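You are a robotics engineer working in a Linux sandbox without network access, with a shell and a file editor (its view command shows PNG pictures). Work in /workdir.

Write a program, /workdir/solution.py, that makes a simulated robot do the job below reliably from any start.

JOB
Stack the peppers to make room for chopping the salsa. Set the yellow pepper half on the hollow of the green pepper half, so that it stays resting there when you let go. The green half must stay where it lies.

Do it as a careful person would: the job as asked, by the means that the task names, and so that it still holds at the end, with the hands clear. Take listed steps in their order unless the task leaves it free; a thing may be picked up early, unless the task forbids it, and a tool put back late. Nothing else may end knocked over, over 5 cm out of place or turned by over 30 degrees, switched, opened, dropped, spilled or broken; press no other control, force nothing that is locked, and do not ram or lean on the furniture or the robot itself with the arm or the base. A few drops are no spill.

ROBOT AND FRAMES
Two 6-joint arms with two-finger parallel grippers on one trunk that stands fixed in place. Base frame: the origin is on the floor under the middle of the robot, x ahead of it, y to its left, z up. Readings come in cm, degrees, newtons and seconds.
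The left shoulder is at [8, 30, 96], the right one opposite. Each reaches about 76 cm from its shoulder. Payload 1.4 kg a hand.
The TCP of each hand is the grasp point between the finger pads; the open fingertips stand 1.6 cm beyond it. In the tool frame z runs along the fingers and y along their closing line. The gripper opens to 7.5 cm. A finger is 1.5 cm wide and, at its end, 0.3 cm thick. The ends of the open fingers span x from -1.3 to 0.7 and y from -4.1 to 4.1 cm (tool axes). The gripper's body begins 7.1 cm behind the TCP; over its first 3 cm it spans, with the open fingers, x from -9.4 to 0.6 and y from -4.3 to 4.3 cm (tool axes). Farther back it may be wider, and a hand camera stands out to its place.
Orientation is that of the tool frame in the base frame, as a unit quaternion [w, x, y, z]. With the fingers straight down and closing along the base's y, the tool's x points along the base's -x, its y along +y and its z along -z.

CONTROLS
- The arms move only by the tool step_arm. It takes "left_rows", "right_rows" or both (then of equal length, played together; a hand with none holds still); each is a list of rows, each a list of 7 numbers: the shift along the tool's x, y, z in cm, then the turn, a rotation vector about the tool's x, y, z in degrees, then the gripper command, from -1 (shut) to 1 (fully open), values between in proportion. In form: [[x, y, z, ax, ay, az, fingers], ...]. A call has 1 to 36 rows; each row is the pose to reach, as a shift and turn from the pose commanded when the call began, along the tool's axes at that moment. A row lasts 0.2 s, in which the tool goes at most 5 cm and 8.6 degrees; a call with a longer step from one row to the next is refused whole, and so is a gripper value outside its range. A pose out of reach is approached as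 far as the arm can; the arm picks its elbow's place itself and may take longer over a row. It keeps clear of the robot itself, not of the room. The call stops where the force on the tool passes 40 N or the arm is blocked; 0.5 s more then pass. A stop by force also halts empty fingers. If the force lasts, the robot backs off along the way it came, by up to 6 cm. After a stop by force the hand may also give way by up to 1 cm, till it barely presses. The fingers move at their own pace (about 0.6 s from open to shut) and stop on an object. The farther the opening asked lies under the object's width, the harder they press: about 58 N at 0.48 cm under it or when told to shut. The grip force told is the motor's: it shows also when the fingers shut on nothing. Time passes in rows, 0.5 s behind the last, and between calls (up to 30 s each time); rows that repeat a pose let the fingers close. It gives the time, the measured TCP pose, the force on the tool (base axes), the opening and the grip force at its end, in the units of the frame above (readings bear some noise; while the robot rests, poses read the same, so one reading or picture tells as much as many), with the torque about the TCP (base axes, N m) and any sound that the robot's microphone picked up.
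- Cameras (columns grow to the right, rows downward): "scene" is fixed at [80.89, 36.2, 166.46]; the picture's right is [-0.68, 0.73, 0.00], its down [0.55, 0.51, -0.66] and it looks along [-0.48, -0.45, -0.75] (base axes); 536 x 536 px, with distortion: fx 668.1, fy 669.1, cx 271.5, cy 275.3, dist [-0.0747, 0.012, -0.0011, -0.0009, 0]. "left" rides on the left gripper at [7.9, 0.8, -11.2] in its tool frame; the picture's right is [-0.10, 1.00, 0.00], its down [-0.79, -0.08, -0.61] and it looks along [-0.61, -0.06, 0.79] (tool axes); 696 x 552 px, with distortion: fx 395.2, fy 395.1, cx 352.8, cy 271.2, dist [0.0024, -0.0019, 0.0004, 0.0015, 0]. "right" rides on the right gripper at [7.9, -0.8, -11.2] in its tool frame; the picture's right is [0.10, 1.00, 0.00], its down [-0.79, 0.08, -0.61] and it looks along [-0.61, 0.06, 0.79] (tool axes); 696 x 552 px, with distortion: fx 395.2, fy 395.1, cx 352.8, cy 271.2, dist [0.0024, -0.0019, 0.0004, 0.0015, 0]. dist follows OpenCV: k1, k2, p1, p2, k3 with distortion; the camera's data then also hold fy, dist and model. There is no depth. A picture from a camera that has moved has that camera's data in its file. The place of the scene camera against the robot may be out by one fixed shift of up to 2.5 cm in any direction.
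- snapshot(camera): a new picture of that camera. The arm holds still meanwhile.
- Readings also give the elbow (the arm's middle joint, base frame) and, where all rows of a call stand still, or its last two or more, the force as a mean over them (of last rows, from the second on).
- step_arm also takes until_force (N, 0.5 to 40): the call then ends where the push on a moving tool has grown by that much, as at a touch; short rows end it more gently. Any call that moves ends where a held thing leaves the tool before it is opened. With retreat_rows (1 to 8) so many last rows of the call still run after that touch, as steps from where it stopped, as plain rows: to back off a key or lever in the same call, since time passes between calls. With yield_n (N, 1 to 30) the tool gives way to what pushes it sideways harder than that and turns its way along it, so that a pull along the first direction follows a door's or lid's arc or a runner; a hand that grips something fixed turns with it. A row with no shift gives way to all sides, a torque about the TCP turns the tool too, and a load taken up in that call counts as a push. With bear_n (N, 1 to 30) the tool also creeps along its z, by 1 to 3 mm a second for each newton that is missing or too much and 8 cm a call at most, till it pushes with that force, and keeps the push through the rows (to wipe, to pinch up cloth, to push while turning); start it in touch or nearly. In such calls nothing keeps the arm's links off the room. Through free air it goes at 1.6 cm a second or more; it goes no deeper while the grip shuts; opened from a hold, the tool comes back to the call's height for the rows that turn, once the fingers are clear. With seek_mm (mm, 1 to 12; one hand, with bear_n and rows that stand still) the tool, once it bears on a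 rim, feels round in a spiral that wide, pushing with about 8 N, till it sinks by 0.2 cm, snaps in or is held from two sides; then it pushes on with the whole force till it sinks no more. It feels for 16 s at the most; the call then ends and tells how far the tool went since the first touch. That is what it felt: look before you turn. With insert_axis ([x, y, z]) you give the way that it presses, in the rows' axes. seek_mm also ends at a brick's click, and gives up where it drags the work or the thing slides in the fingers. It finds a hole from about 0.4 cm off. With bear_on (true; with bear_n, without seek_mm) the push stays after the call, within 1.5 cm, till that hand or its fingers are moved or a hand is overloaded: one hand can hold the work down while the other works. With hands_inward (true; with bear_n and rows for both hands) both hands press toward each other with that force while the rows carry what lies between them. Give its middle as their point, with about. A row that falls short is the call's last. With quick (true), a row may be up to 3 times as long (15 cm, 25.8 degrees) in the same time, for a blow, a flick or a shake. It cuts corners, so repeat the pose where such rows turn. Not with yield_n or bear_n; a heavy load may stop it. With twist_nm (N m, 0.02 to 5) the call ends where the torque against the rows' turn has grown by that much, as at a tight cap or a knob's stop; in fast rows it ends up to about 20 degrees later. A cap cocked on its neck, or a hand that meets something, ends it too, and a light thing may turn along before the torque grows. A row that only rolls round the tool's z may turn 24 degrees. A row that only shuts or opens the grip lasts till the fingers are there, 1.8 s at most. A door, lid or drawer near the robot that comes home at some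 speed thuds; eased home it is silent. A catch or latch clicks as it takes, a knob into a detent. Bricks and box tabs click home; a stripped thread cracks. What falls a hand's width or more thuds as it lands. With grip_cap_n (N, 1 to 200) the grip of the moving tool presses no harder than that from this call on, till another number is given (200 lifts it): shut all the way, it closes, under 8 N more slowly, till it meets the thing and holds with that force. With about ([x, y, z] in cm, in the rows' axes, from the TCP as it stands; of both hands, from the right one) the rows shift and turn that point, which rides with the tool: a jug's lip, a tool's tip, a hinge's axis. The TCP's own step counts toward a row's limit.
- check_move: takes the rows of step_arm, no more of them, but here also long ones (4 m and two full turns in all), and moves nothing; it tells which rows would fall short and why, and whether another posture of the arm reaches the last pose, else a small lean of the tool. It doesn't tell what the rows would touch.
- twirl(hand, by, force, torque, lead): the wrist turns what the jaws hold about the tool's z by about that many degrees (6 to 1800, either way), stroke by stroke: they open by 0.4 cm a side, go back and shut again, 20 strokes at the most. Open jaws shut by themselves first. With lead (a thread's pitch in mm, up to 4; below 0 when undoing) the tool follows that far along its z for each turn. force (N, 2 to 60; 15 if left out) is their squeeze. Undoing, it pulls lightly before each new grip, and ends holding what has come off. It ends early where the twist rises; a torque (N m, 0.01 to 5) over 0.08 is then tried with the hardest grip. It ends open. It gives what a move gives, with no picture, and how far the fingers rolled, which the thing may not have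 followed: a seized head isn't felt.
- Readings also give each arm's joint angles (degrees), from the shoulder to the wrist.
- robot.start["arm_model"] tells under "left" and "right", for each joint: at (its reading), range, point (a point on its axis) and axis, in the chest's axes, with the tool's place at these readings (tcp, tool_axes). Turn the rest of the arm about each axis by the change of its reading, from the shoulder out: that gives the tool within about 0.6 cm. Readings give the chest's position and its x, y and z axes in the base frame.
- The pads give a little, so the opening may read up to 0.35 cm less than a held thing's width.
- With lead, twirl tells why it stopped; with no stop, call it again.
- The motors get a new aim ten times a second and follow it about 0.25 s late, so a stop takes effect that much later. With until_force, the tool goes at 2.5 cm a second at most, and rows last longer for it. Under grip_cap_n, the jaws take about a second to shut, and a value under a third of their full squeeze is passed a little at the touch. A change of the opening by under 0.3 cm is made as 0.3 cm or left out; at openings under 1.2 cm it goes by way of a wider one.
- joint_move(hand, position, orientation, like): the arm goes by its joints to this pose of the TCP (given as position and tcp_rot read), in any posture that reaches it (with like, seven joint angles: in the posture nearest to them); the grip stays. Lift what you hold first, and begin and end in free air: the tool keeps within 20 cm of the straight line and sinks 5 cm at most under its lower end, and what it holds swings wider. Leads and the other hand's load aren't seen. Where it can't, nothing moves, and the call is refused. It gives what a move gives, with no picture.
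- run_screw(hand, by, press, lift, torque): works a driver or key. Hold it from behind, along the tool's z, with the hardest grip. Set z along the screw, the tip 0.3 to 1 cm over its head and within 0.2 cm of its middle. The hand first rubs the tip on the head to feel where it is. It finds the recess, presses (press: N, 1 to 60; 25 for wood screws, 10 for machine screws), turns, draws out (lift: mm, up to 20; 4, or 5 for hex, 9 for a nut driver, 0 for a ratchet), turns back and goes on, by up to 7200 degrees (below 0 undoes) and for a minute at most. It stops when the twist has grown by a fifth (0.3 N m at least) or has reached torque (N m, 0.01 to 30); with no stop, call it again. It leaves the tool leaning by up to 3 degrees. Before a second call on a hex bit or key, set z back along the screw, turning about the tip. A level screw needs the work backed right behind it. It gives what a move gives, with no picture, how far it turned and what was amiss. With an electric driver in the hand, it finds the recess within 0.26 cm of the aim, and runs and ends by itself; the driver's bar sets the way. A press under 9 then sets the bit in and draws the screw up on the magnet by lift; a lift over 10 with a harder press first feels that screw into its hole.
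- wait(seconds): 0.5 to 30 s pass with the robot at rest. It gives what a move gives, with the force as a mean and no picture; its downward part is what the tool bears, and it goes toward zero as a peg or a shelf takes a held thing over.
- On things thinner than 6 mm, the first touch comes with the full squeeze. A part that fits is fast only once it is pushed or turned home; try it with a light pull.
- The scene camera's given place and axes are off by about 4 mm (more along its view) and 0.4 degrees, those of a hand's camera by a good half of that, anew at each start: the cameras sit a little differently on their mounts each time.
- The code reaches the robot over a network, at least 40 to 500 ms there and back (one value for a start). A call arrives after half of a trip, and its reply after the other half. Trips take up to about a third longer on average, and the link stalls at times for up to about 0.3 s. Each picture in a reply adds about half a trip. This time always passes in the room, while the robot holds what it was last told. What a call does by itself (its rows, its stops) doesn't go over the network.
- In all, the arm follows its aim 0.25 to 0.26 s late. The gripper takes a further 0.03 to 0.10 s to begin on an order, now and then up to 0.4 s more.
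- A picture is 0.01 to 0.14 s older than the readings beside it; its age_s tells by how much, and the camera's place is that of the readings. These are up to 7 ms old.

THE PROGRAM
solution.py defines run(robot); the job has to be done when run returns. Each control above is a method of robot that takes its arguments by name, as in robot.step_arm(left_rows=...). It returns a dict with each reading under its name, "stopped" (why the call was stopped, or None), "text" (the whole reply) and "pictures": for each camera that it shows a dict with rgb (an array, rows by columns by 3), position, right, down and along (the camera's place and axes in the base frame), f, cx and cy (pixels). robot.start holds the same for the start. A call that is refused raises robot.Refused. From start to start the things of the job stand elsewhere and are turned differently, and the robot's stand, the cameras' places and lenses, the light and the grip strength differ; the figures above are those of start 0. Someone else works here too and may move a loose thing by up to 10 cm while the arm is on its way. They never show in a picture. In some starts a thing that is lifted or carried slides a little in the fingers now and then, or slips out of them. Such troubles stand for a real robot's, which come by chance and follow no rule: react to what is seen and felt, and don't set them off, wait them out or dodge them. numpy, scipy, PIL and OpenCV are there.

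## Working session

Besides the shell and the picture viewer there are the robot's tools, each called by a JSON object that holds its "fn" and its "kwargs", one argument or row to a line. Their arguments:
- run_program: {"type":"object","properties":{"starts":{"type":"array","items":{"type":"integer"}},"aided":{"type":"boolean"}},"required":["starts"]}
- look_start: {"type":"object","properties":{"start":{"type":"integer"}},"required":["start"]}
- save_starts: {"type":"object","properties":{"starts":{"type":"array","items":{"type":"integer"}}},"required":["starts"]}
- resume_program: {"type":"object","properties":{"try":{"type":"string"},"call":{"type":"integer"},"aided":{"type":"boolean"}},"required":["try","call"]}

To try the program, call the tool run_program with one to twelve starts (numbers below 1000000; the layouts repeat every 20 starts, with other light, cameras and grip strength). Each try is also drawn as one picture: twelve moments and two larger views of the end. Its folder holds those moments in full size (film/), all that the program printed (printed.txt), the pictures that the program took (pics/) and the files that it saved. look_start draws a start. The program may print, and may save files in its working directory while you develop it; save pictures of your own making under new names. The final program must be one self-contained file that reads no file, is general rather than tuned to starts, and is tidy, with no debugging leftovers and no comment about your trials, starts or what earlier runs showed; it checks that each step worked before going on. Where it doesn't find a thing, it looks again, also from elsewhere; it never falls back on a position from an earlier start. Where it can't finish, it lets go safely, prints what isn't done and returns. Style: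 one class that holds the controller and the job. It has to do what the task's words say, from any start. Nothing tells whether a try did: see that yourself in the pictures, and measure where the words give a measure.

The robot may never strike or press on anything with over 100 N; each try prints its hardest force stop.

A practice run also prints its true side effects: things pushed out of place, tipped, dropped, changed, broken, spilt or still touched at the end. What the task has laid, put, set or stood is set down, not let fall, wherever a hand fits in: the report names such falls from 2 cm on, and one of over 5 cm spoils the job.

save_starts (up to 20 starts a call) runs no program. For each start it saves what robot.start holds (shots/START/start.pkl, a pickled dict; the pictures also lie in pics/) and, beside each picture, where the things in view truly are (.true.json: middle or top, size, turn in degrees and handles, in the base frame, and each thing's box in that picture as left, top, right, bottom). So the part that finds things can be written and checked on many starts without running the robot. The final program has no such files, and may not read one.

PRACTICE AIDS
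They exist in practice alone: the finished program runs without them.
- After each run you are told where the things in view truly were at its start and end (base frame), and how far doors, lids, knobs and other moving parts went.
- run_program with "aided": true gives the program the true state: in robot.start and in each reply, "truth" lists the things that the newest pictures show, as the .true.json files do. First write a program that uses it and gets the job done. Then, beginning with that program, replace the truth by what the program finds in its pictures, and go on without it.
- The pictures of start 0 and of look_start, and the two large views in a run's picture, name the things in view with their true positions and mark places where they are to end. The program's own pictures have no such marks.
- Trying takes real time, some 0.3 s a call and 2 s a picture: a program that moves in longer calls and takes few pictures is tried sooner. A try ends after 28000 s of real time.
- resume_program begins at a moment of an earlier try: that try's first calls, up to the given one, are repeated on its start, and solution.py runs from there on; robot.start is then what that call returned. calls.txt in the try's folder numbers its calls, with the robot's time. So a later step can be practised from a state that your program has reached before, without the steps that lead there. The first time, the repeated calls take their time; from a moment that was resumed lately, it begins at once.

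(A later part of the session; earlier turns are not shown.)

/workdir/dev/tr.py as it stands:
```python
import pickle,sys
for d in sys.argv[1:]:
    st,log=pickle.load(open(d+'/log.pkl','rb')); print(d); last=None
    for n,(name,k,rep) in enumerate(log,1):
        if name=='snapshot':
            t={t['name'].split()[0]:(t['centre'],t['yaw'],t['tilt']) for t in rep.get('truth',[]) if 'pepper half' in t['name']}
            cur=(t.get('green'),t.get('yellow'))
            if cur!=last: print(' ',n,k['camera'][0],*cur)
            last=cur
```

```bash
cd /workdir; grep -E 'PLAN|>>>|search|track' runs/026_start30003/log.txt | cut -c1-150; echo; grep -E 'PLAN|green' runs/026_start10012/log.txt | cut -c1-150; tail -16 runs/026_start10012/log.txt | cut -c1-150; echo; tail -16 runs/026_start4006/log.txt | cut -c1-150; python3 dev/tr.py runs/020_start23 runs/020_start32 | head -20
```

```text
[5|12.4] search green True ['s'] mid [ 54.74 -12.05  91.8 ] yaw -74 tilt 0 iou [0.94]
[5|12.4] search yellow True ['s'] mid [67.54  5.98 91.5 ] yaw 113 tilt 0 iou [0.91]
[5|12.4] PLAN left draw ypr [ 77.94   0.   -40.  ] slack 2.1 (array([52.54,  5.98, 90.  ]), 113)
[8|22.3] search yellow True ['l'] mid [67.63  6.18 91.5 ] yaw -58 tilt 0 iou [0.92]
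[8|22.3] PLAN left draw ypr [ 83.23   0.   -40.  ] slack 2.0 (array([55.63,  6.18, 90.  ]), -58)
[11|28.4] track yellow True ['l'] mid [67.58  6.24 91.5 ] yaw -59 tilt 0 iou [0.93]
[14|32.3] track yellow True ['l'] mid [67.69  6.22 91.5 ] yaw -59 tilt 0 iou [0.93]
[22|52.1] track green True ['l', 's'] mid [ 54.78 -12.19  91.8 ] yaw -81 tilt 0 iou [0.   0.92]
[22|52.1] track yellow True ['l', 's'] mid [55.87  6.34 91.35] yaw -73 tilt 6 iou [0.94 0.9 ]
[22|52.1] PLAN right stack ypr [ 14.57 -45.     0.  ] slack 1.1 
[25|62.2] search yellow True ['r'] mid [55.83  6.22 91.5 ] yaw -109 tilt 0 iou [0.92]
[25|62.2] PLAN left stack ypr [-10.6  -44.45 -11.24] slack 5.5 
[31|80.5] search yellow True ['l'] mid [56.04  6.32 91.5 ] yaw -75 tilt 0 iou [0.94]
[31|80.5] PLAN right stack ypr [ 15.38 -45.     0.  ] slack 1.2 
[36|97.3] search yellow True ['r'] mid [55.79  6.17 91.5 ] yaw -116 tilt 0 iou [0.93]
[36|97.3] PLAN left stack ypr [-17.95 -44.45 -11.24] slack 5.4 
[41|114.7] search yellow True ['l'] mid [56.04  6.32 91.5 ] yaw -75 tilt 0 iou [0.95]
[41|114.7] PLAN right stack ypr [ 14.84 -45.     0.  ] slack 1.2 
>>> A step failed: no hand gets over the yellow half.
[49|131.6] track green True ['s'] mid [ 54.79 -12.22  91.8 ] yaw -82 tilt 0 iou [0.92]
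[49|131.6] search yellow True ['s'] mid [55.91  6.46 91.5 ] yaw -81 tilt 0 iou [0.92]
[49|131.6] PLAN right stack ypr [  9.33 -45.     0.  ] slack 0.8 
[52|141.6] search yellow True ['r'] mid [55.62  6.22 91.5 ] yaw 110 tilt 0 iou [0.93]
[52|141.6] PLAN right stack ypr [ 20.32 -45.     0.  ] slack 1.6 
[56|148.3] track yellow True ['r'] mid [55.67  6.31 91.5 ] yaw 111 tilt 0 iou [0.91]
[58|151.1] track yellow True ['r'] mid [55.47  5.99 91.5 ] yaw 111 tilt 0 iou [0.92]
[60|154.6] track yellow True ['r'] mid [55.43  6.08 91.37] yaw 112 tilt 3 iou [0.93]
[63|159.6] track yellow True ['r'] mid [55.46  5.94 96.21] yaw 112 tilt 8 iou [0.95]
[66|165.0] track yellow True ['r'] mid [54.83 -4.1  96.69] yaw 112 tilt 10 iou [0.95]
[68|168.8] track yellow True ['r'] mid [ 54.74 -12.22  95.64] yaw 112 tilt 10 iou [0.93]
[68|168.8] track green True ['r'] mid [ 54.79 -12.07  91.8 ] yaw -75 tilt 0 iou [0.9]
[77|185.8] track green True ['r', 's'] mid [ 54.87 -12.04  91.8 ] yaw -72 tilt 0 iou [0.94 0.96]
[77|185.8] track yellow True ['r', 's'] mid [ 55.2  -12.01  94.25] yaw 101 tilt 7 iou [0.88 0.91]
>>> The yellow half rests on the hollow of the green half.

[5|12.6] search green True ['s'] mid [47.53 -3.88 91.8 ] yaw 71 tilt 0 iou [0.95]
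[5|12.6] PLAN left draw ypr [ 62.73   0.   -32.  ] slack 3.1 (array([49.19,  8.98, 90.  ]), 98)
[8|23.1] PLAN left draw ypr [ 68.89   0.   -25.  ] slack 2.4 (array([46.19,  9.1 , 90.  ]), 104)
[25|58.1] track green True ['l', 's'] mid [47.49 -3.9  91.8 ] yaw 70 tilt 0 iou [0.   0.96]
[25|58.1] PLAN left stack ypr [ 22.93 -30.     0.  ] slack 4.5 
[27|65.7] PLAN left stack ypr [ 22.61 -30.    -0.  ] slack 4.6 
[43|93.8] track green True ['l'] mid [47.41 -3.8  91.8 ] yaw 72 tilt 0 iou [0.97]
[51|110.5] track green True ['l', 's'] mid [47.01 -4.42 91.8 ] yaw 72 tilt 0 iou [0.97 0.98]
>>> The yellow half rests on the hollow of the green half.
[40|90.0]   mv l 2 tool [46.35  4.97 97.29] lag [-0.28  0.18 -0.26] gap 6.25 8.5 F [-8.3, 4.0, -4.9] 
[41|90.0]   look left 999 fix [ 0.77 -0.04 -0.25] [ 2.18  0.6  -0.88] mount [  7.96   0.89 -11.13]
[41|90.0] track yellow True ['l'] mid [46.7   4.64 96.77] yaw 53 tilt 2 iou [0.97]
[42|93.8]   mv l 9 tool [46.79 -3.15 97.48] lag [-0.06  0.16  0.19] gap 6.23 7.6 F [-6.1, 5.2, -3.9] 
[43|93.8]   look left 999 fix [ 0.91  0.13 -0.36] [ 2.26  0.29 -0.8 ] mount [  7.96   0.89 -11.13]
[43|93.8] track yellow True ['l'] mid [47.24 -3.37 96.94] yaw 53 tilt 1 iou [0.96]
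[43|93.8] track green True ['l'] mid [47.41 -3.8  91.8 ] yaw 72 tilt 0 iou [0.97]
[44|96.4]   mv l 3 tool [47.   -3.29 95.12] lag [0.13 0.02 0.17] gap 6.23 8.1 F [5.9, -2.7, 3.7] 
[45|98.3]   mv l 4 tool [47.02 -3.27 95.1 ] lag [0.15 0.04 0.15] gap 7.51 0.0 F [1.9, -0.9, 0.7] 
[46|100.0]   mv l 4 tool [46.76 -3.02 97.91] lag [0.1  0.14 0.03] gap 7.51 0.2 F [-3.5, 3.7, -3.5] 
[47|101.9]   mv l 5 tool [ 44.96  -1.72 102.3 ] lag [ 0.13  0.06 -0.95] gap 7.51 0.0 F [-1.0, 0.9, -4.2] 
[48|101.9]   look left 999 fix [ 0.92  0.07 -0.38] [ 2.31  0.41 -0.87] mount [  7.96   0.89 -11.13]
[50|110.5]   mv l 28 tool [ 20.74  53.84 101.58] lag [-0.16 -0.23 -0.03] gap 7.51 0.2 F [-1.6, -3.3, -1.7] 
[51|110.5] track green True ['l', 's'] mid [47.01 -4.42 91.8 ] yaw 72 tilt 0 iou [0.97 0.98]
[51|110.5] track yellow True ['l', 's'] mid [46.74 -3.79 94.74] yaw 53 tilt 5 iou [0.97 0.93]
>>> The yellow half rests on the hollow of the green half.

[18|43.4]   mv l 1 tool [47.24 -1.12 97.59] lag [-0.17  0.27 -0.51] gap 6.27 9.0 F [2.7, -1.2, -0.3] 
[19|43.4]   look left 999 fix [-0.91  2.47 -0.92] [-2.46  4.54  2.81] mount [  7.49   0.61 -11.14]
[19|43.4] track yellow True ['l'] mid [47.55 -1.07 96.86] yaw -133 tilt 4 iou [0.97]
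[20|47.5]   mv l 9 tool [49.94 -8.7  97.62] lag [0.06 0.23 0.16] gap 6.27 9.0 F [-6.2, 6.2, -2.5] 
[21|47.5]   look left 999 fix [-0.73  2.57 -1.01] [-2.07  4.47  2.79] mount [  7.49   0.61 -11.14]
[21|47.5] track yellow True ['l'] mid [50.39 -8.97 96.85] yaw -133 tilt 4 iou [0.96]
[21|47.5] track green True ['l'] mid [49.8  -9.27 91.8 ] yaw -83 tilt 0 iou [0.96]
[22|50.4]   mv l 3 tool [50.06 -9.2  95.17] lag [ 0.25  0.01 -0.05] gap 6.27 9.0 F [6.8, -6.2, 3.0] 
[23|52.4]   mv l 4 tool [50.14 -9.22 94.98] lag [ 0.33 -0.01 -0.24] gap 7.45 0.0 F [5.4, -4.2, 2.2] 
[24|54.2]   mv l 4 tool [49.7  -8.98 98.73] lag [0.16 0.01 0.65] gap 7.45 0.0 F [-5.3, 5.9, -3.0] 
[25|56.2]   mv l 5 tool [ 47.42  -7.1  101.95] lag [ 0.27 -0.09 -0.89] gap 7.45 0.0 F [10.3, -9.0, 4.1] 
[26|56.2]   look left 999 fix [-0.74  2.52 -1.08] [-1.98  4.56  2.81] mount [  7.49   0.61 -11.14]
[28|65.9]   mv l 32 tool [ 19.17  56.41 100.8 ] lag [-0.1  -0.1  -0.11] gap 7.45 0.0 F [-0.7, -0.7, -1.3] 
[29|65.9] track green True ['l', 's'] mid [50.1  -9.59 91.8 ] yaw -83 tilt 0 iou [0.98 0.99]
[29|65.9] track yellow True ['l', 's'] mid [50.58 -9.64 94.48] yaw -129 tilt 3 iou [0.98 0.95]
>>> The yellow half rests on the hollow of the green half.
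runs/020_start23
  5 s ([54.4, -10.9, 91.8], -76.0, 0) ([67.0, 7.4, 91.5], -58.0, 0)
  25 l ([54.4, -10.9, 91.8], -76.0, 0) ([68.9, 7.1, 92.4], -59.0, 31)
  28 l ([54.4, -10.9, 91.8], -76.0, 0) ([69.7, 7.3, 91.5], -52.0, 0)
  47 l ([54.4, -10.9, 91.8], -76.0, 0) ([71.1, 7.2, 92.1], -53.0, 23)
  50 l ([54.4, -10.9, 91.8], -76.0, 0) ([71.8, 7.4, 91.5], -48.0, 0)
runs/020_start32
  5 s ([46.4, -3.3, 91.8], 71.0, 0) ([57.4, 0.7, 91.5], 103.0, 0)
  20 r ([46.4, -3.3, 91.8], 71.0, 0) ([58.2, 1.7, 91.8], 104.0, 12)
  22 r ([46.4, -3.3, 91.8], 71.0, 0) ([58.9, 3.5, 92.1], 104.0, 22)
  24 r ([46.4, -3.3, 91.8], 71.0, 0) ([59.8, 5.3, 92.0], 104.0, 20)
  29 r ([46.4, -3.3, 91.8], 71.0, 0) ([60.8, 7.3, 91.5], 101.0, 0)
  49 l ([46.4, -3.3, 91.8], 71.0, 0) ([60.6, 7.4, 92.1], 102.0, 0)
  54 s ([46.4, -3.3, 91.8], 71.0, 0) ([60.5, 7.6, 91.5], 101.0, 0)
  66 l ([46.4, -3.3, 91.8], 71.0, 0) ([60.5, 8.0, 91.5], 100.0, 0)
  69 l ([46.4, -3.3, 91.8], 71.0, 0) ([60.6, 7.8, 95.6], 98.0, 3)
  72 l ([46.4, -3.3, 91.8], 71.0, 0) ([53.3, 2.5, 96.8], 98.0, 2)
  74 l ([46.4, -3.3, 91.8], 71.0, 0) ([47.2, -2.7, 95.3], 97.0, 2)
  82 l ([46.6, -3.3, 91.8], 71.0, 0) ([46.9, -3.0, 94.7], 100.0, 11)
```

```bash
cd /workdir && ls && ls dev && wc -l dev/main.py && sed -n 1,300p dev/main.py
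```

```text
dev
pics
runs
shots
solution.py
start0
base.py
bg.txt
build.py
by.txt
c_green.png
c_yellow.png
col.py
crop.py
dbg.py
e1.py
e2.py
e3.py
e4.py
err.py
f_green.png
f_yellow.png
inject.py
kin.py
m0.png
m1.png
main.py
main_v021.py
main_v024.py
main_v1.py
mk.sh
mki.sh
mkset.py
model_green.pkl
model_yellow.pkl
mont.py
moved.py
o.png
ortho.py
r.png
reg.py
rib.pkl
s.png
seg.py
set
sheet.py
sol_e3.py
t_cal.py
t_fing.py
t_fing2.py
t_free.py
t_g2.py
t_green.py
t_joint.py
t_mask.py
t_mount.py
t_plan.py
t_reach.py
t_rib.py
t_rib2.py
t_room.py
t_scene.py
t_search.py
t_size.py
t_slack.py
tr.py
v_green.png
v_yellow.png
views.py
views8.pkl
vis.py
x.py
838 dev/main.py
"""Sets the yellow pepper half on the hollow of the green one.

The scene picture serves as a map of the speckled counter. Each hand picture is registered to
that map, which tells where the hand truly is, and the halves are found by fitting their outlines.
The yellow half is held softly by its two dimpled ends, the one width that fits the jaws. Where
no arm can do that and reach the green half too, it is first set down or drawn to a better spot.

Lengths are in cm and angles in degrees. Poses are 4x4 matrices, often whole arrays of them.
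"""
import contextlib
import itertools

import cv2
import numpy as np
from numpy.linalg import inv, norm
from scipy import ndimage
from scipy.interpolate import CubicSpline
from scipy.optimize import least_squares
from scipy.spatial.transform import Rotation

HANDS = {"left": 1, "right": -1}
UP = np.array([0.0, 0.0, 1.0])
FINGERS_DOWN = np.diag([-1.0, 1.0, -1.0, 1.0])
COUNTER = 90.0
OPEN = 7.5
STRADDLE = 3.0
GRIP_FORCE = 10
# Outline of a finger as its camera sees it: tool x, distance outward from the pad, tool z.
FINGER = np.array([[-7.0, 0, -7.0], [-3.3, 0, -2.2], [-0.55, 0, 1.55], [0.6, 0, 1.5], [0.65, 0.2, 1.45],
                   [0.65, 0.7, -1.25], [0.65, 2.1, -4.6], [0.65, 2.8, -7.0]])
PAD = np.array([-0.3, 0.0, 0.25])
# Balls that cover what stands out from the hand: middle in the tool frame, and radius.
CAMERA = np.array([[7.7, 0, -10.8, 3]])
TIPS = np.array([[0, -4, 1.2, 0.3], [0, 4, 1.2, 0.3]])
FLANKS = np.array([[x, side * y, z, 0.6] for side in (-1, 1)
                   for x, y, z in ((-3.3, 2.4, -2.2), (-5.2, 3.4, -4.6), (-9.4, 4.3, -7.1), (0.6, 3.6, -4.6))])
# The halves in mm, at even steps round their upright axis: three radii, and the height of the cut.
SHAPES = {
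    "yellow": dict(
        foot=[24, 25, 25, 24, 23, 22, 23, 26, 26, 25, 28, 27],
        belly=[29, 32, 30, 32, 35, 34, 31, 32, 32, 32, 33, 34, 32, 33, 36, 35, 34, 34, 35, 36, 36, 38, 35, 29],
        rim=[32, 34, 34, 35, 38, 37, 36, 35, 36, 36, 35, 35, 32, 34, 38, 38, 38, 37, 37, 37, 39, 40, 38, 31],
        top=[26, 29, 28, 27, 28, 29, 29, 25, 26, 30, 31, 28]),
    "green": dict(
        foot=[19, 29, 28, 28, 30, 29, 28, 24, 21, 21, 21, 17],
        belly=[32, 45, 45, 38, 34, 30, 27, 26, 34, 39, 38, 37, 42, 34, 28, 27, 27, 29, 30, 31, 32, 33, 29, 27],
        rim=[25, 40, 45, 41, 37, 36, 36, 38, 41, 43, 41, 41, 45, 41, 36, 33, 32, 32, 34, 35, 34, 30, 25, 19],
        top=[34, 33, 32, 33, 34, 33, 30, 32, 34, 35, 34, 31]),
}
HOLLOW = np.array([0.15, 0.35, 3.1])  # where the yellow half's foot rests, in the green half's frame
CARRY_HEIGHT = 4.5
MOVES = 9
GRID = 0.1
# How far a fit may shift and turn a half, along and about the half's own axes.
LYING = (2, 2, 0, 0, 0, 20)
STEADY = (0.4, 0.4, 0, 0, 0, 1)
LOOSE = (2, 2, 1.5, 12, 12, 20)
HELD = (0.2, 0, 0.7, 10, 2, 2)


def pose(shift=(0, 0, 0), yaw=0, pitch=0, roll=0):
    angles = np.stack(np.broadcast_arrays(yaw, pitch, roll), -1)
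    turns = Rotation.from_euler("ZYX", angles.reshape(-1, 3), degrees=True).as_matrix()
    result = np.zeros(np.broadcast_shapes(np.shape(shift)[:-1], angles.shape[:-1]) + (4, 4))
    result[..., :3, :3] = turns.reshape(angles.shape + (3,))
    result[..., :3, 3] = shift
    result[..., 3, 3] = 1
    return result


def place(frame):
    return frame[..., :3, 3]


def apply(frame, points):
    return points @ frame[:3, :3].T + frame[:3, 3]


def angles(frame):
    return Rotation.from_matrix(frame[..., :3, :3]).as_euler("ZYX", degrees=True)


def rotvec(frame):
    return Rotation.from_matrix(frame[..., :3, :3]).as_rotvec(degrees=True)


def tilt(frame):
    return np.degrees(np.arccos(np.clip(frame[2, 2], -1, 1)))


def bearing(vector):
    return np.degrees(np.arctan2(vector[..., 1], vector[..., 0]))


def apart(a, b):
    return norm((a - b)[..., :2], axis=-1)


def changed(frame, before, after):
    """The frame, shifted as far and turned about its own origin as much as from before to after."""
    result = after @ inv(before) @ frame
    result[..., :3, 3] = place(frame) + place(after) - place(before)
    return result


class PepperStacker:
    def __init__(self, robot):
        self.robot = robot
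        self.state = dict(robot.start)
        self.chest = np.array(robot.start["chest position"], float)
        self.sent = {hand: self.reading(hand) for hand in HANDS}
        self.opening = dict.fromkeys(HANDS, OPEN)
        self.sighted = {hand: (np.eye(4), np.eye(4)) for hand in HANDS}  # last read and true pose
        self.mount = {}  # each hand's camera in the frame of its tool
        self.calibrated = set()
        for hand in HANDS:
            view = self.view_of(robot.start["pictures"][hand])
            self.mount[hand] = inv(self.sent[hand]) @ view["pose"]
            self.see_fingers(hand, view)
        self.skins = {name: self.skin(shape) for name, shape in SHAPES.items()}
        self.halves = {}
        self.hand = None  # the hand that is at the halves
        self.held = None  # the yellow half in the frame of that hand's tool
        self.source = None  # where the held half was picked up
        self.map = self.seen = self.bare = None
        self.grid_origin = self.chest[:2] + [15, -60]

    # ---- arms ----

    def reading(self, hand):
        result = pose(self.state[hand + "_position"])
        result[:3, :3] = Rotation.from_quat(np.roll(self.state[hand + "_tcp_rot"], -1)).as_matrix()
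        return result

    def tool(self, hand):
        """Where the tool truly is: its reading, put right by what its camera last saw."""
        return changed(self.reading(hand), *self.sighted[hand])

    def as_read(self, hand, tools):
        return changed(tools, *self.sighted[hand][::-1])

    def shoulder(self, hand):
        return self.chest + [6, 30 * HANDS[hand], 0]

    def slack(self, hand, read):
        """How far the arm stays from its limits in these poses: 0 at a limit, 1 with room to adjust."""
        def dot(a, b):
            return (a * b).sum(-1)

        x, z = read[..., :3, 0], read[..., :3, 2]
        wrist = place(read) - 16.64 * z - 4.4 * x - self.shoulder(hand)
        out = wrist * [1, 1, 0] / norm(wrist[..., :2], axis=-1, keepdims=True)
        side = np.cross(UP, out)
        link = z - dot(z, side)[..., None] * side
        link /= norm(link, axis=-1, keepdims=True)
        ahead, above = dot(wrist - 7.39 * link, out) - 2, (wrist - 7.39 * link)[..., 2]
        span, upper, fore = np.hypot(ahead, above), 26.4, 25.23
        bend = np.arccos(np.clip((span ** 2 - upper ** 2 - fore ** 2) / (2 * upper * fore), -1, 1))
        forearm = np.arctan2(ahead, above) + np.arctan2(upper * np.sin(bend), fore + upper * np.cos(bend))
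        pitch = np.degrees(np.arctan2(dot(link, out), link[..., 2])) % 360 - np.degrees(forearm) - 13.76
        sway = np.degrees(np.arcsin(np.clip(dot(z, side), -1, 1)))
        roll = np.degrees(np.arccos(np.clip(dot(x, np.cross(side, link)), -1, 1)))
        return np.min([(upper + fore - span) / 2, (span - 18) / 3, ahead / 5, (88 - abs(pitch)) / 6,
                       (88 - abs(sway)) / 10, (118 - roll) / 7], axis=0)

    def play(self, hand, path, **options):
        """Runs through poses of the readings' frame, one to a row."""
        fingers = 2 * self.opening[hand] / OPEN - 1
        for first in range(0, len(path), 24):
            part = path[first:first + 24]
            steps = inv(self.sent[hand]) @ part
            rows = np.c_[place(steps), rotvec(steps), np.full(len(part), fingers)].tolist()
            reply = self.robot.step_arm(**{hand + "_rows": rows}, **options)
            self.state.update(reply)
            self.sent[hand] = part[-1]
            off = norm(place(self.reading(hand)) - place(part[-1]))
            if reply["stopped"] or "out of reach" in reply["text"] and off > 2.2:
                self.sent[hand] = self.reading(hand)
                raise RuntimeError(f"the {hand} arm stopped short: {reply['stopped'] or 'out of reach'}")

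    def travel(self, hand, end, pace):
        """Goes to a pose of the readings' frame, as straight and as near to it as the joints allow."""
        start = self.sent[hand]
        first, last = angles(start @ FINGERS_DOWN), angles(end @ FINGERS_DOWN)
        turn = (last - first + 180) % 360 - 180
        share = np.linspace(0, 1, 400)[:, None]
        inward = (self.shoulder(hand) - place(end)) * [1, 1, 0] / apart(self.shoulder(hand), place(end))
        for short, bow in itertools.product((0, 0.5, 1, 2), (0, 3, 6, 12)):
            line = place(start) + share * (place(end) - place(start))
            line += inward * (short * share + bow * np.sin(np.pi * share) * min(1, abs(turn).max() / 45))
            paths = [pose(line, *(first + timing * (turn + [extra, 0, 0])).T) @ FINGERS_DOWN
                     for timing in (share, 1 - (1 - share) ** 3, share ** 3)
                     for extra in ((0, 360, -360) if abs(turn[0]) > 90 else (0,))]
            path = max(paths, key=lambda way: min(0.5, self.slack(hand, way[8:]).min().round(2)))
            if self.slack(hand, path).min() > min(0.05, self.slack(hand, start) - 0.05):
                break
        else:
            raise RuntimeError(f"the {hand} arm cannot reach that far")
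        steps = inv(path[:-1]) @ path[1:]
        length = np.cumsum(np.maximum(norm(place(steps), axis=1) / pace, norm(rotvec(steps), axis=1) / 6.5))
        eased = np.sin(np.linspace(0, np.pi / 2, int(1.6 * length[-1]) + 2)[1:]) ** 2
        self.play(hand, path[np.minimum(1 + np.searchsorted(length, eased * length[-1]), len(path) - 1)])

    def go(self, hand, tool, pace=3.5):
        self.travel(hand, self.as_read(hand, tool), pace)

    def settle(self, hand, tool, within, lead=1.6):
        """Works the tool to a near pose against the joints' friction; it never aims farther than `lead` past it."""
        for _ in range(4):
            if self.is_at(hand, tool, within):
                break
            aim = changed(self.sent[hand], self.tool(hand), tool)
            past = place(aim) - place(self.as_read(hand, tool))
            aim[:3, 3] -= past - np.clip(past, -lead, lead)
            self.travel(hand, aim, 1.2)

    def is_at(self, hand, tool, within):
        """Is the tool that near the pose along the closing line, across it and in height?"""
        now, closing = self.tool(hand), tool[:3, 1]
        error = np.array([closing, np.cross(closing, UP), UP]) @ (place(now) - place(tool))
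        return (abs(error) < within).all() and norm(rotvec(inv(now) @ tool)) < 3.5

    def set_fingers(self, hand, opening):
        self.opening[hand] = opening
        self.play(hand, np.array([self.sent[hand]] * 4), grip_cap_n=200 if opening else GRIP_FORCE)

    def withdraw(self):
        """Takes both hands up and out to their sides, clear of the counter and of the scene camera."""
        for hand, side in HANDS.items():
            home = pose(self.shoulder(hand) + [14, 24 * side, 6], 60 * side, -20) @ FINGERS_DOWN
            if norm(place(self.sent[hand]) - place(home)) > 4:
                rise = min(8, COUNTER + 10 - place(self.sent[hand])[2])
                if rise > 1:
                    self.travel(hand, pose(rise * UP) @ self.sent[hand], 2.5)
                self.opening[hand] = OPEN
                self.travel(hand, home, 3.5)
                if norm(place(self.reading(hand)) - place(home)) > 0.8:
                    self.sent[hand] = self.reading(hand)

    # ---- pictures ----

    @staticmethod
    def view_of(picture):
        rgb, eye = picture["rgb"], pose(picture["position"])
        eye[:3, :3] = Rotation.from_matrix([picture["right"], picture["down"], picture["along"]]).as_matrix().T
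        lens = np.array([[picture["f"], 0, picture["cx"]], [0, picture["fy"], picture["cy"]], [0, 0, 1]])
        return dict(rgb=rgb, pose=eye, lens=lens, dist=np.array(picture["dist"], float),
                    shade=np.log(rgb.mean(2, dtype=np.float32) + 10), hidden=np.zeros(rgb.shape[:2], bool))

    @staticmethod
    def project(view, points):
        local = apply(inv(view["pose"]), points)
        flat = local[..., :2] / np.maximum(local[..., 2:], 0.5)
        r2 = np.minimum((flat ** 2).sum(-1, keepdims=True), 2)
        k1, k2, p1, p2 = view["dist"][:4]
        flat = flat * (1 + k1 * r2 + k2 * r2 ** 2 + 2 * (flat @ [p2, p1])[..., None]) + r2 * [p2, p1]
        return flat * view["lens"].diagonal()[:2] + view["lens"][:2, 2]

    @staticmethod
    def point_at(view, pixel, height):
        flat = cv2.undistortPoints(np.array([[pixel]], float), view["lens"], view["dist"])
        ray, eye = view["pose"][:3, :3] @ np.append(flat, 1), place(view["pose"])
        return eye + ray * (height - eye[2]) / min(ray[2], -0.05)

    @staticmethod
    def paint(view, outlines):
        mask = np.zeros(view["rgb"].shape[:2], np.uint8)
        for outline in outlines:
            cv2.fillPoly(mask, [np.int32(np.round(outline * 8))], 1, shift=3)
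        return mask > 0

    @staticmethod
    def sample(image, pixels, order=1, **border):
        return ndimage.map_coordinates(image, [pixels[..., 1], pixels[..., 0]], order=order, **border)

    @staticmethod
    def colour_masks(rgb):
        """Yellow and green patches, once the light's tint is taken from the grey things around them."""
        image = cv2.GaussianBlur(rgb.astype(np.float32), (0, 0), 1.0) + 6
        small = cv2.resize(image, None, fx=1 / 8, fy=1 / 8, interpolation=cv2.INTER_AREA)
        r, g, b = np.moveaxis(small, 2, 0)
        grey = (g < 1.75 * b) & (g < 1.05 * r) & (r < 1.38 * g) & (g > 55)
        tint = cv2.GaussianBlur(small * (grey / g)[..., None], (0, 0), 5) + 1e-3
        image /= cv2.resize(tint / tint[..., 1:2], image.shape[1::-1])
        h, s, v = np.moveaxis(cv2.cvtColor(image, cv2.COLOR_RGB2HSV), 2, 0)
        cores = {"yellow": (h > 37) & (h < 62) & (s > 0.68), "green": (h > 76) & (h < 140) & (s > 0.45)}
        fringes = {"yellow": (h < 90) & ((h > 28) & (s > 0.64) | (h > 44) & (s > 0.24) & (s * v > 40)),
                   "green": (h > 55) & (h < 150) & ((s > 0.24) | (s * v > 16))}
        box = np.ones((3, 3))
        away = {name: ndimage.distance_transform_edt(~ndimage.binary_opening(core, box))
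                for name, core in cores.items()}
        nearest = np.minimum(np.minimum(*away.values()), 15)
        masks = {}
        for name, fringe in fringes.items():
            mask = np.uint8(fringe & (away[name] <= nearest))
            widest_gap = 1 + 2 * max(3, int(0.07 * np.sqrt(mask.sum())))
            disc = cv2.getStructuringElement(cv2.MORPH_ELLIPSE, (widest_gap, widest_gap))
            mask = cv2.morphologyEx(mask, cv2.MORPH_CLOSE, disc)
            masks[name] = ndimage.binary_opening(ndimage.binary_fill_holes(mask), box)
        return masks
```

```bash
cd /workdir && sed -n 300,600p dev/main.py
```

```text
        return masks

    def look(self, camera):
        """Takes a picture. A hand's picture also brings the true place of that hand up to date."""
        view = self.view_of(self.robot.snapshot(camera=camera)["pictures"][camera])
        if camera in HANDS:
            self.see_fingers(camera, view)
            view["pose"] = self.tool(camera) @ self.mount[camera]
            if self.register(view, place(self.tool(camera))):
                self.sighted[camera] = self.reading(camera), view["pose"] @ inv(self.mount[camera])
        return self.segment(view)

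    def segment(self, view):
        """Adds each half's patches to a view, and where something else may hide that half."""
        masks = self.colour_masks(view["rgb"])
        glare = ndimage.binary_closing(view["rgb"].min(2) > 170, iterations=2)
        covered = {"yellow": ndimage.binary_erosion(masks["green"], iterations=4),
                   "green": ndimage.binary_dilation(masks["yellow"], iterations=4)}
        for name, mask in masks.items():
            distance = ndimage.distance_transform_edt(~mask) - ndimage.distance_transform_edt(mask)
            view[name] = dict(blobs=ndimage.label(mask)[0], distance=distance, glare=glare & (distance > 2),
                              hidden=view["hidden"] | covered[name])
        return view

    def see_fingers(self, hand, view):
        """Finds once from the fingers' dark outline how the camera sits, and marks what they hide."""
        gap = self.state[hand + "_finger_gap"]
        fingers = np.array([(FINGER + [0, gap / 2, 0]) * [1, side, 1] for side in (-1, 1)])
        view["pose"] = self.mount[hand]
        if hand not in self.calibrated and gap > OPEN - 0.3:
            corners, share = fingers[:, 1:-1, None], np.linspace(0, 1, 14, endpoint=False)[:, None]
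            points = corners[:, :-1] * (1 - share) + corners[:, 1:] * share
            edges = np.diff(self.project(view, corners), axis=1)
            outward = edges[..., ::-1] * [1.5, -1.5] / norm(edges, axis=-1, keepdims=True)
            outward[0] *= -1
            shade, shift = cv2.GaussianBlur(view["shade"], (0, 0), 1), np.zeros(3)
            grid = np.array(list(itertools.product(range(-6, 7), repeat=3))) * [1, 1, 2] @ view["pose"][:3, :3].T
            for step in (0.1, 0.025):
                shifts = shift + step * grid
                pixels = self.project(view, points + shifts[:, None, None, None])
                contrast = self.sample(shade, pixels + outward) - self.sample(shade, pixels - outward)
                scores = np.clip(contrast, -0.5, 0.5).mean((1, 2, 3))
                shift = shifts[scores.argmax()]
            if scores.max() > 0.3:
                self.calibrated.add(hand)
                view["pose"] = self.mount[hand] = pose(-shift) @ self.mount[hand]
        body = np.array([[0.6, -9, -5.6], [0.6, 9, -5.6], [-6, 9, -11], [-6, -9, -11]])
        outlines = [self.project(view, part) for part in (*fingers, body)]
        view["hidden"] = ndimage.binary_dilation(self.paint(view, outlines), iterations=4)

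    def from_above(self, view, xs, ys):
        """For each point of a grid on the counter, its pixel in the view."""
        return self.project(view, np.stack(np.broadcast_arrays(xs[:, None], ys, COUNTER), -1))

    def speckles(self, view, centre):
        """Landmarks in the counter's pattern round a point: their places and what they look like."""
        step, half = 0.07, 18
        grid = np.arange(-half, half, step)
        pixels = self.from_above(view, centre[0] + grid, centre[1] + grid)
        image = self.sample(view["shade"], pixels, mode="nearest")
        image = cv2.GaussianBlur(image, (0, 0), 1.3) - cv2.GaussianBlur(image, (0, 0), 9)
        image /= np.sqrt(cv2.GaussianBlur(image ** 2, (0, 0), 18)) + 0.02
        seen = self.sample(np.uint8(~view["hidden"]), pixels, order=0)
        keys, looks = cv2.SIFT_create().detectAndCompute(np.uint8(np.clip(128 + 50 * image, 0, 255)), seen)
        spots = np.array([key.pt[::-1] for key in keys]).reshape(-1, 2) * step - half + centre[:2]
        return np.c_[spots, np.full(len(spots), COUNTER)], looks

    def register(self, view, centre):
        """Puts a hand camera's pose right by matching the counter's pattern to the map."""
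        (mapped, map_looks), (seen, looks) = self.speckles(self.map, centre), self.speckles(view, centre)
        if min(len(mapped), len(seen)) < 30:
            return False
        pairs = np.array([(best.trainIdx, best.queryIdx) for best, second
                          in cv2.BFMatcher().knnMatch(looks, map_looks, k=2) if best.distance < 0.85 * second.distance],
                         int).reshape(-1, 2)
        mapped, seen = mapped[pairs[:, 0]], seen[pairs[:, 1]]
        near = apart(mapped, seen) < 8
        if near.sum() < 25:
            return False
        mapped, seen = mapped[near], seen[near]
        agree = cv2.findHomography(seen[:, :2], mapped[:, :2], cv2.RANSAC, 0.15)[1].ravel() > 0
        if agree.sum() < 25:
            return False
        guess = inv(view["pose"])
        _, turn, shift = cv2.solvePnP(mapped[agree], self.project(view, seen[agree]), view["lens"], view["dist"],
                                      cv2.Rodrigues(guess[:3, :3])[0], guess[:3, 3:].copy(), True)
        found = pose(shift.ravel())
        found[:3, :3] = cv2.Rodrigues(turn)[0]
        change = found @ view["pose"]
        if norm(place(change)) > 7 or norm(rotvec(change)) > 14:
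            return False
        view["pose"] = inv(found)
        return True

    def find_bare_counter(self):
        """Marks on a grid what the map shows, and where that is bare counter or the yellow half."""
        pixels = self.from_above(self.map, *(self.grid_origin[n] + GRID * np.arange(count)
                                             for n, count in enumerate((800, 1200))))
        self.seen = self.sample(np.ones(self.map["shade"].shape), pixels, order=0) > 0
        colour = np.dstack([self.sample(plane, pixels, mode="nearest") for plane in self.map["rgb"].transpose(2, 0, 1)])
        shade = np.log(colour.mean(2, dtype=np.float32) + 40)
        grain = cv2.cornerMinEigenVal(cv2.GaussianBlur(shade, (0, 0), 1.5) - cv2.GaussianBlur(shade, (0, 0), 5), 11)
        speckled = self.seen & (grain > 0.09 * np.percentile(grain[self.seen], 80))
        speckled = cv2.medianBlur(np.uint8(speckled), 9) > 0
        # Light may make the counter much warmer or cooler, but hardly greener.
        tone = np.log(cv2.medianBlur(colour, 15) + 10.0) @ np.array([[1.3, 0, -1.3], [2, -4, 2]]).T
        yellow = ndimage.binary_dilation(self.silhouette(self.map, "yellow", self.halves["yellow"]), iterations=10)
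        self.bare = speckled & (norm(tone - np.median(tone[speckled], axis=0), axis=2) < 1)
        self.bare |= self.sample(np.uint8(yellow), pixels, order=0) > 0

    def room(self, points, unseen):
        """How far the counter is bare round these points. What the map does not show counts as `unseen`."""
        bare = ndimage.binary_closing(np.where(self.seen, self.bare, unseen), iterations=3)
        distance = GRID * cv2.distanceTransform(np.uint8(bare), cv2.DIST_L2, 5)
        return self.sample(distance, (points[..., :2] - self.grid_origin)[..., ::-1] / GRID)

    # ---- the halves ----

    @staticmethod
    def skin(shape):
        """Rings of points on a half's outside, from its foot at the origin up to its rim."""
        around = np.radians(np.arange(0, 360, 5))
        rings = {name: CubicSpline(np.linspace(0, 2 * np.pi, len(mm) + 1), mm + mm[:1], bc_type="periodic")(around) / 10
                 for name, mm in shape.items()}
        levels = np.linspace(0.1, 1, 10)
        radii = CubicSpline(np.sqrt([0, 0.15, 0.6, 1]), [0 * around, rings["foot"], rings["belly"], rings["rim"]])(levels)
        return np.stack([radii * np.cos(around), radii * np.sin(around), levels[:, None] ** 2 * rings["top"]], -1)

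    def silhouette(self, view, name, frame):
        rings = self.project(view, apply(frame, self.skins[name]))
        sections = np.concatenate([rings[:, :36], rings[::-1, 36:]]).swapaxes(0, 1)
        return self.paint(view, [*rings, *sections])

    def fit(self, views, name, guess, spread):
        """The pose near a guess at which a half's outline best follows its patch in the views."""
        skin, free, middle = self.skins[name], np.flatnonzero(spread), pose(2 * UP)

        def posed(x):
            change = np.zeros(6)
            change[free] = x * np.take(spread, free)
            return guess @ middle @ pose(change[:3], *change[:2:-1]) @ inv(middle)

        def misses(x, edges, tolerance):
            frame, terms = posed(x), [x]
            for view, edge in edges:
                pixels = self.project(view, apply(frame, edge))
                pixel_size = norm(place(frame) - place(view["pose"])) / view["lens"][0, 0]
                miss = (self.sample(view[name]["distance"], pixels, mode="nearest") + 1) * pixel_size / tolerance
                terms.append(np.sign(miss) * np.sqrt(np.log1p(miss ** 2) / len(edge)) * 70 * tolerance)
            return np.concatenate(terms)

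        x = np.zeros(len(free))
        for tolerance in (0.6, 0.25, 0.1):
            edges = []
            for view in views:
                pixels = self.project(view, apply(posed(x), skin))
                inner = cv2.erode(np.uint8(self.silhouette(view, name, posed(x))), np.ones((3, 3)))
                edge = skin[self.sample(inner | view[name]["hidden"], pixels, order=0, cval=1) == 0]
                if len(edge) >= 15:
                    edges.append((view, edge))
            x = least_squares(misses, x, max_nfev=8, ftol=1e-3, args=(edges, tolerance)).x
        return posed(x)

    def match(self, views, name, frame):
        """How well a half at this pose agrees with its patch, in the worst view that shows it; 0 if none does."""
        scores, agreed = [], 0
        for view in views:
            pixels, layer = self.project(view, apply(frame, self.skins[name])), view[name]
            if (self.sample(np.uint8(~layer["hidden"]), pixels, order=0) > 0).mean() > 0.2:
                model = self.silhouette(view, name, frame)
                patch = np.isin(layer["blobs"], layer["blobs"][model]) & (layer["blobs"] > 0)
                patch &= cv2.dilate(np.uint8(model), np.ones((41, 41))) > 0
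                wrong = ((model ^ patch) & ~layer["hidden"]) * np.where(layer["glare"], 0.3, 1)
                scores.append(1 - wrong.sum() / (model | patch).sum())
                agreed = max(agreed, (model & patch).sum() / model.sum())
        return min(scores) if agreed > 0.12 else 0

    def rib(self, view, frame):
        """How clearly a bright line shows where the yellow half at this pose has its rib."""
        across, along = np.meshgrid(np.arange(-13, 4) / 10, np.arange(-18, 19) / 10)
        pixels = self.project(view, apply(frame, np.dstack([along, across, np.full(along.shape, 1.9)])))
        profile = self.sample(view["shade"], pixels).mean(0)
        return (profile[5:-5] - np.maximum(profile[:-10], profile[10:])).max()

    def track(self, views, name, spread, least=0.85):
        """Refines a half's pose; tells whether it is still about where it was."""
        if name not in self.halves:
            return False
        frame = self.fit(views, name, self.halves[name], spread)
        if self.match(views, name, frame) < least:
            return False
        self.halves[name] = frame
        return True

    def search(self, views, name, spread):
        """Tries a half at every turn on each patch of its colour and size that lies within reach."""
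        def merit(frame):
            ribs = sum(self.rib(view, frame) for view in views) if name == "yellow" else 0
            return self.match(views, name, frame) + 0.15 * ribs

        for view in views:
            blobs, found = view[name]["blobs"], []
            for label in range(1, blobs.max() + 1):
                foot = self.point_at(view, ndimage.center_of_mass(blobs == label)[::-1], COUNTER + 2) - 2 * UP
                if min(apart(foot, self.shoulder(hand)) for hand in HANDS) > 76:
                    continue
                if 0.35 < (blobs == label).sum() / (self.silhouette(view, name, pose(foot)).sum() + 1) < 1.7:
                    found += [self.fit(views, name, pose(foot, yaw), spread) for yaw in range(0, 360, 30)]
            found = [frame for frame in found if self.match(views, name, frame) > 0.82]
            if found:
                self.halves[name] = max(found, key=merit)
                return True
        return False

    def locate(self, views, name):
        """Finds a half anew. It takes a hand's view to tell whether the yellow one is off the counter."""
        if name == "green" or views[0] is self.map:
            return self.track(views, name, LYING) or self.search(views, name, LYING)
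        if not (self.track(views, name, LOOSE) or self.search(views, name, LOOSE)):
            return False
        frame = self.halves[name]
        if place(frame)[2] < COUNTER + 0.8 and tilt(frame) < 25:
            self.halves[name] = self.fit(views, name, pose([*place(frame)[:2], COUNTER], angles(frame)[0]), LYING)
        return True

    def peek(self, point):
        """A picture of a point on the counter from above, taken by the nearer hand."""
        hand = min(HANDS, key=lambda name: apart(point, self.shoulder(name)))
        out = point - self.shoulder(hand)
        short = np.arange(4, 50)[:, None] * out * [1, 1, 0] / norm(out[:2])
        tools = pose(point - short + 13 * UP, bearing(out), -30) @ FINGERS_DOWN
        self.go(hand, tools[np.argmax(self.slack(hand, self.as_read(hand, tools)) > 0.5)])
        view = self.look(hand)
        self.withdraw()
        return view

    def survey(self, views):
        """Finds both halves with the hands out of the way, and looks from elsewhere if need be."""
        self.withdraw()
        self.map = self.look("scene")
        missing = [name for name in ("green", "yellow") if not self.locate([*views, self.map], name)]
        if not (missing or views) and apart(*map(place, self.halves.values())) < 9:
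            missing = ["yellow"]
        lookouts = [place(self.halves[name]) for name in sorted(self.halves, key=missing.count, reverse=True)]
        lookouts += [self.chest + [52, y, 0] for y in (12, -12, 35, -35)]
        while missing:
            if not lookouts:
                raise RuntimeError(f"the {missing[0]} half is not to be seen")
            view = self.peek(np.append(lookouts.pop(0)[:2], COUNTER))
            missing = [name for name in missing
                       if not (self.locate([view, self.map], name) or self.locate([view], name))]

    def hollow(self):
        return apply(self.halves["green"], HOLLOW)

    def is_lying(self):
        return place(self.halves["yellow"])[2] < COUNTER + 0.1 and tilt(self.halves["yellow"]) < 1

    def is_stacked(self):
        yellow = self.halves["yellow"]
        return (apart(apply(yellow, UP), self.hollow()) < 1.5 and tilt(yellow) < 25
                and place(yellow)[2] > COUNTER + 1.7)

    # ---- planning ----

    @staticmethod
    def grips():
        """Ways to hold the yellow half by its ends, as tools in its frame, and how awkward each is."""
        side, skew, slant, lean = np.array(list(itertools.product(
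            (90, -90), (0, -6, 6), (0, -8, 8), range(15, 46, 5))), float).T
        height = (2.4 + abs(slant) / 40)[:, None] * UP
        tools = pose(height, side + skew, 0, slant) @ pose(pitch=-lean) @ FINGERS_DOWN @ pose(-PAD)
        return tools, abs(skew) / 4 + abs(slant) / 3 + ((lean - 20) / 15) ** 2

    def hooks(self):
        """Ways to straddle the yellow half's wall away from its rib, as tools in its frame."""
        rim, tools = self.skins["yellow"][-1], []
        for index, side, lean in itertools.product([*range(12, 29, 2), *range(46, 61, 2)], (90, -90), (25, 32, 40, 47)):
            heading = bearing(np.cross(UP, rim[index + 4] - rim[index - 4]))
            wall = pose(rim[index], heading) @ pose([0.5, 0, -0.7], pitch=-lean) @ pose([0.35, 0, 0])
            tools.append(wall @ FINGERS_DOWN @ pose(yaw=side) @ pose([0.3, 0, -0.55]))
        return np.array(tools)

    @staticmethod
    def raised(tools, up, back=0):
        result = tools.copy()
        result[..., :3, 3] += up * UP - back * tools[..., :3, 2]
        return result

    def strain(self, hand, tools, up=6):
        """The cost of reaching these poses and of rising from them; endless where that fails."""
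        read = self.as_read(hand, tools)
        slack = np.min([self.slack(hand, read), self.slack(hand, self.raised(read, up)) + 1,
                        self.slack(hand, self.raised(read, 3, 5)) + 0.2], axis=0)
        return np.where(slack > 0.6, np.maximum(0, 1.8 - slack) ** 2 * 1.5, np.inf)

    def crowding(self, tools, balls, near_edge, deepest=1):
        """The cost of parts of the hand coming low over the green half or over anything else on the counter."""
        points = balls[:, :3] @ tools[..., :3, :3].swapaxes(-1, -2) + place(tools)[..., None, :]
        room = np.where(points[..., 0] > near_edge, self.room(points, True), np.inf)
        room = np.minimum(room, apart(points, self.hollow()) - 6)
```

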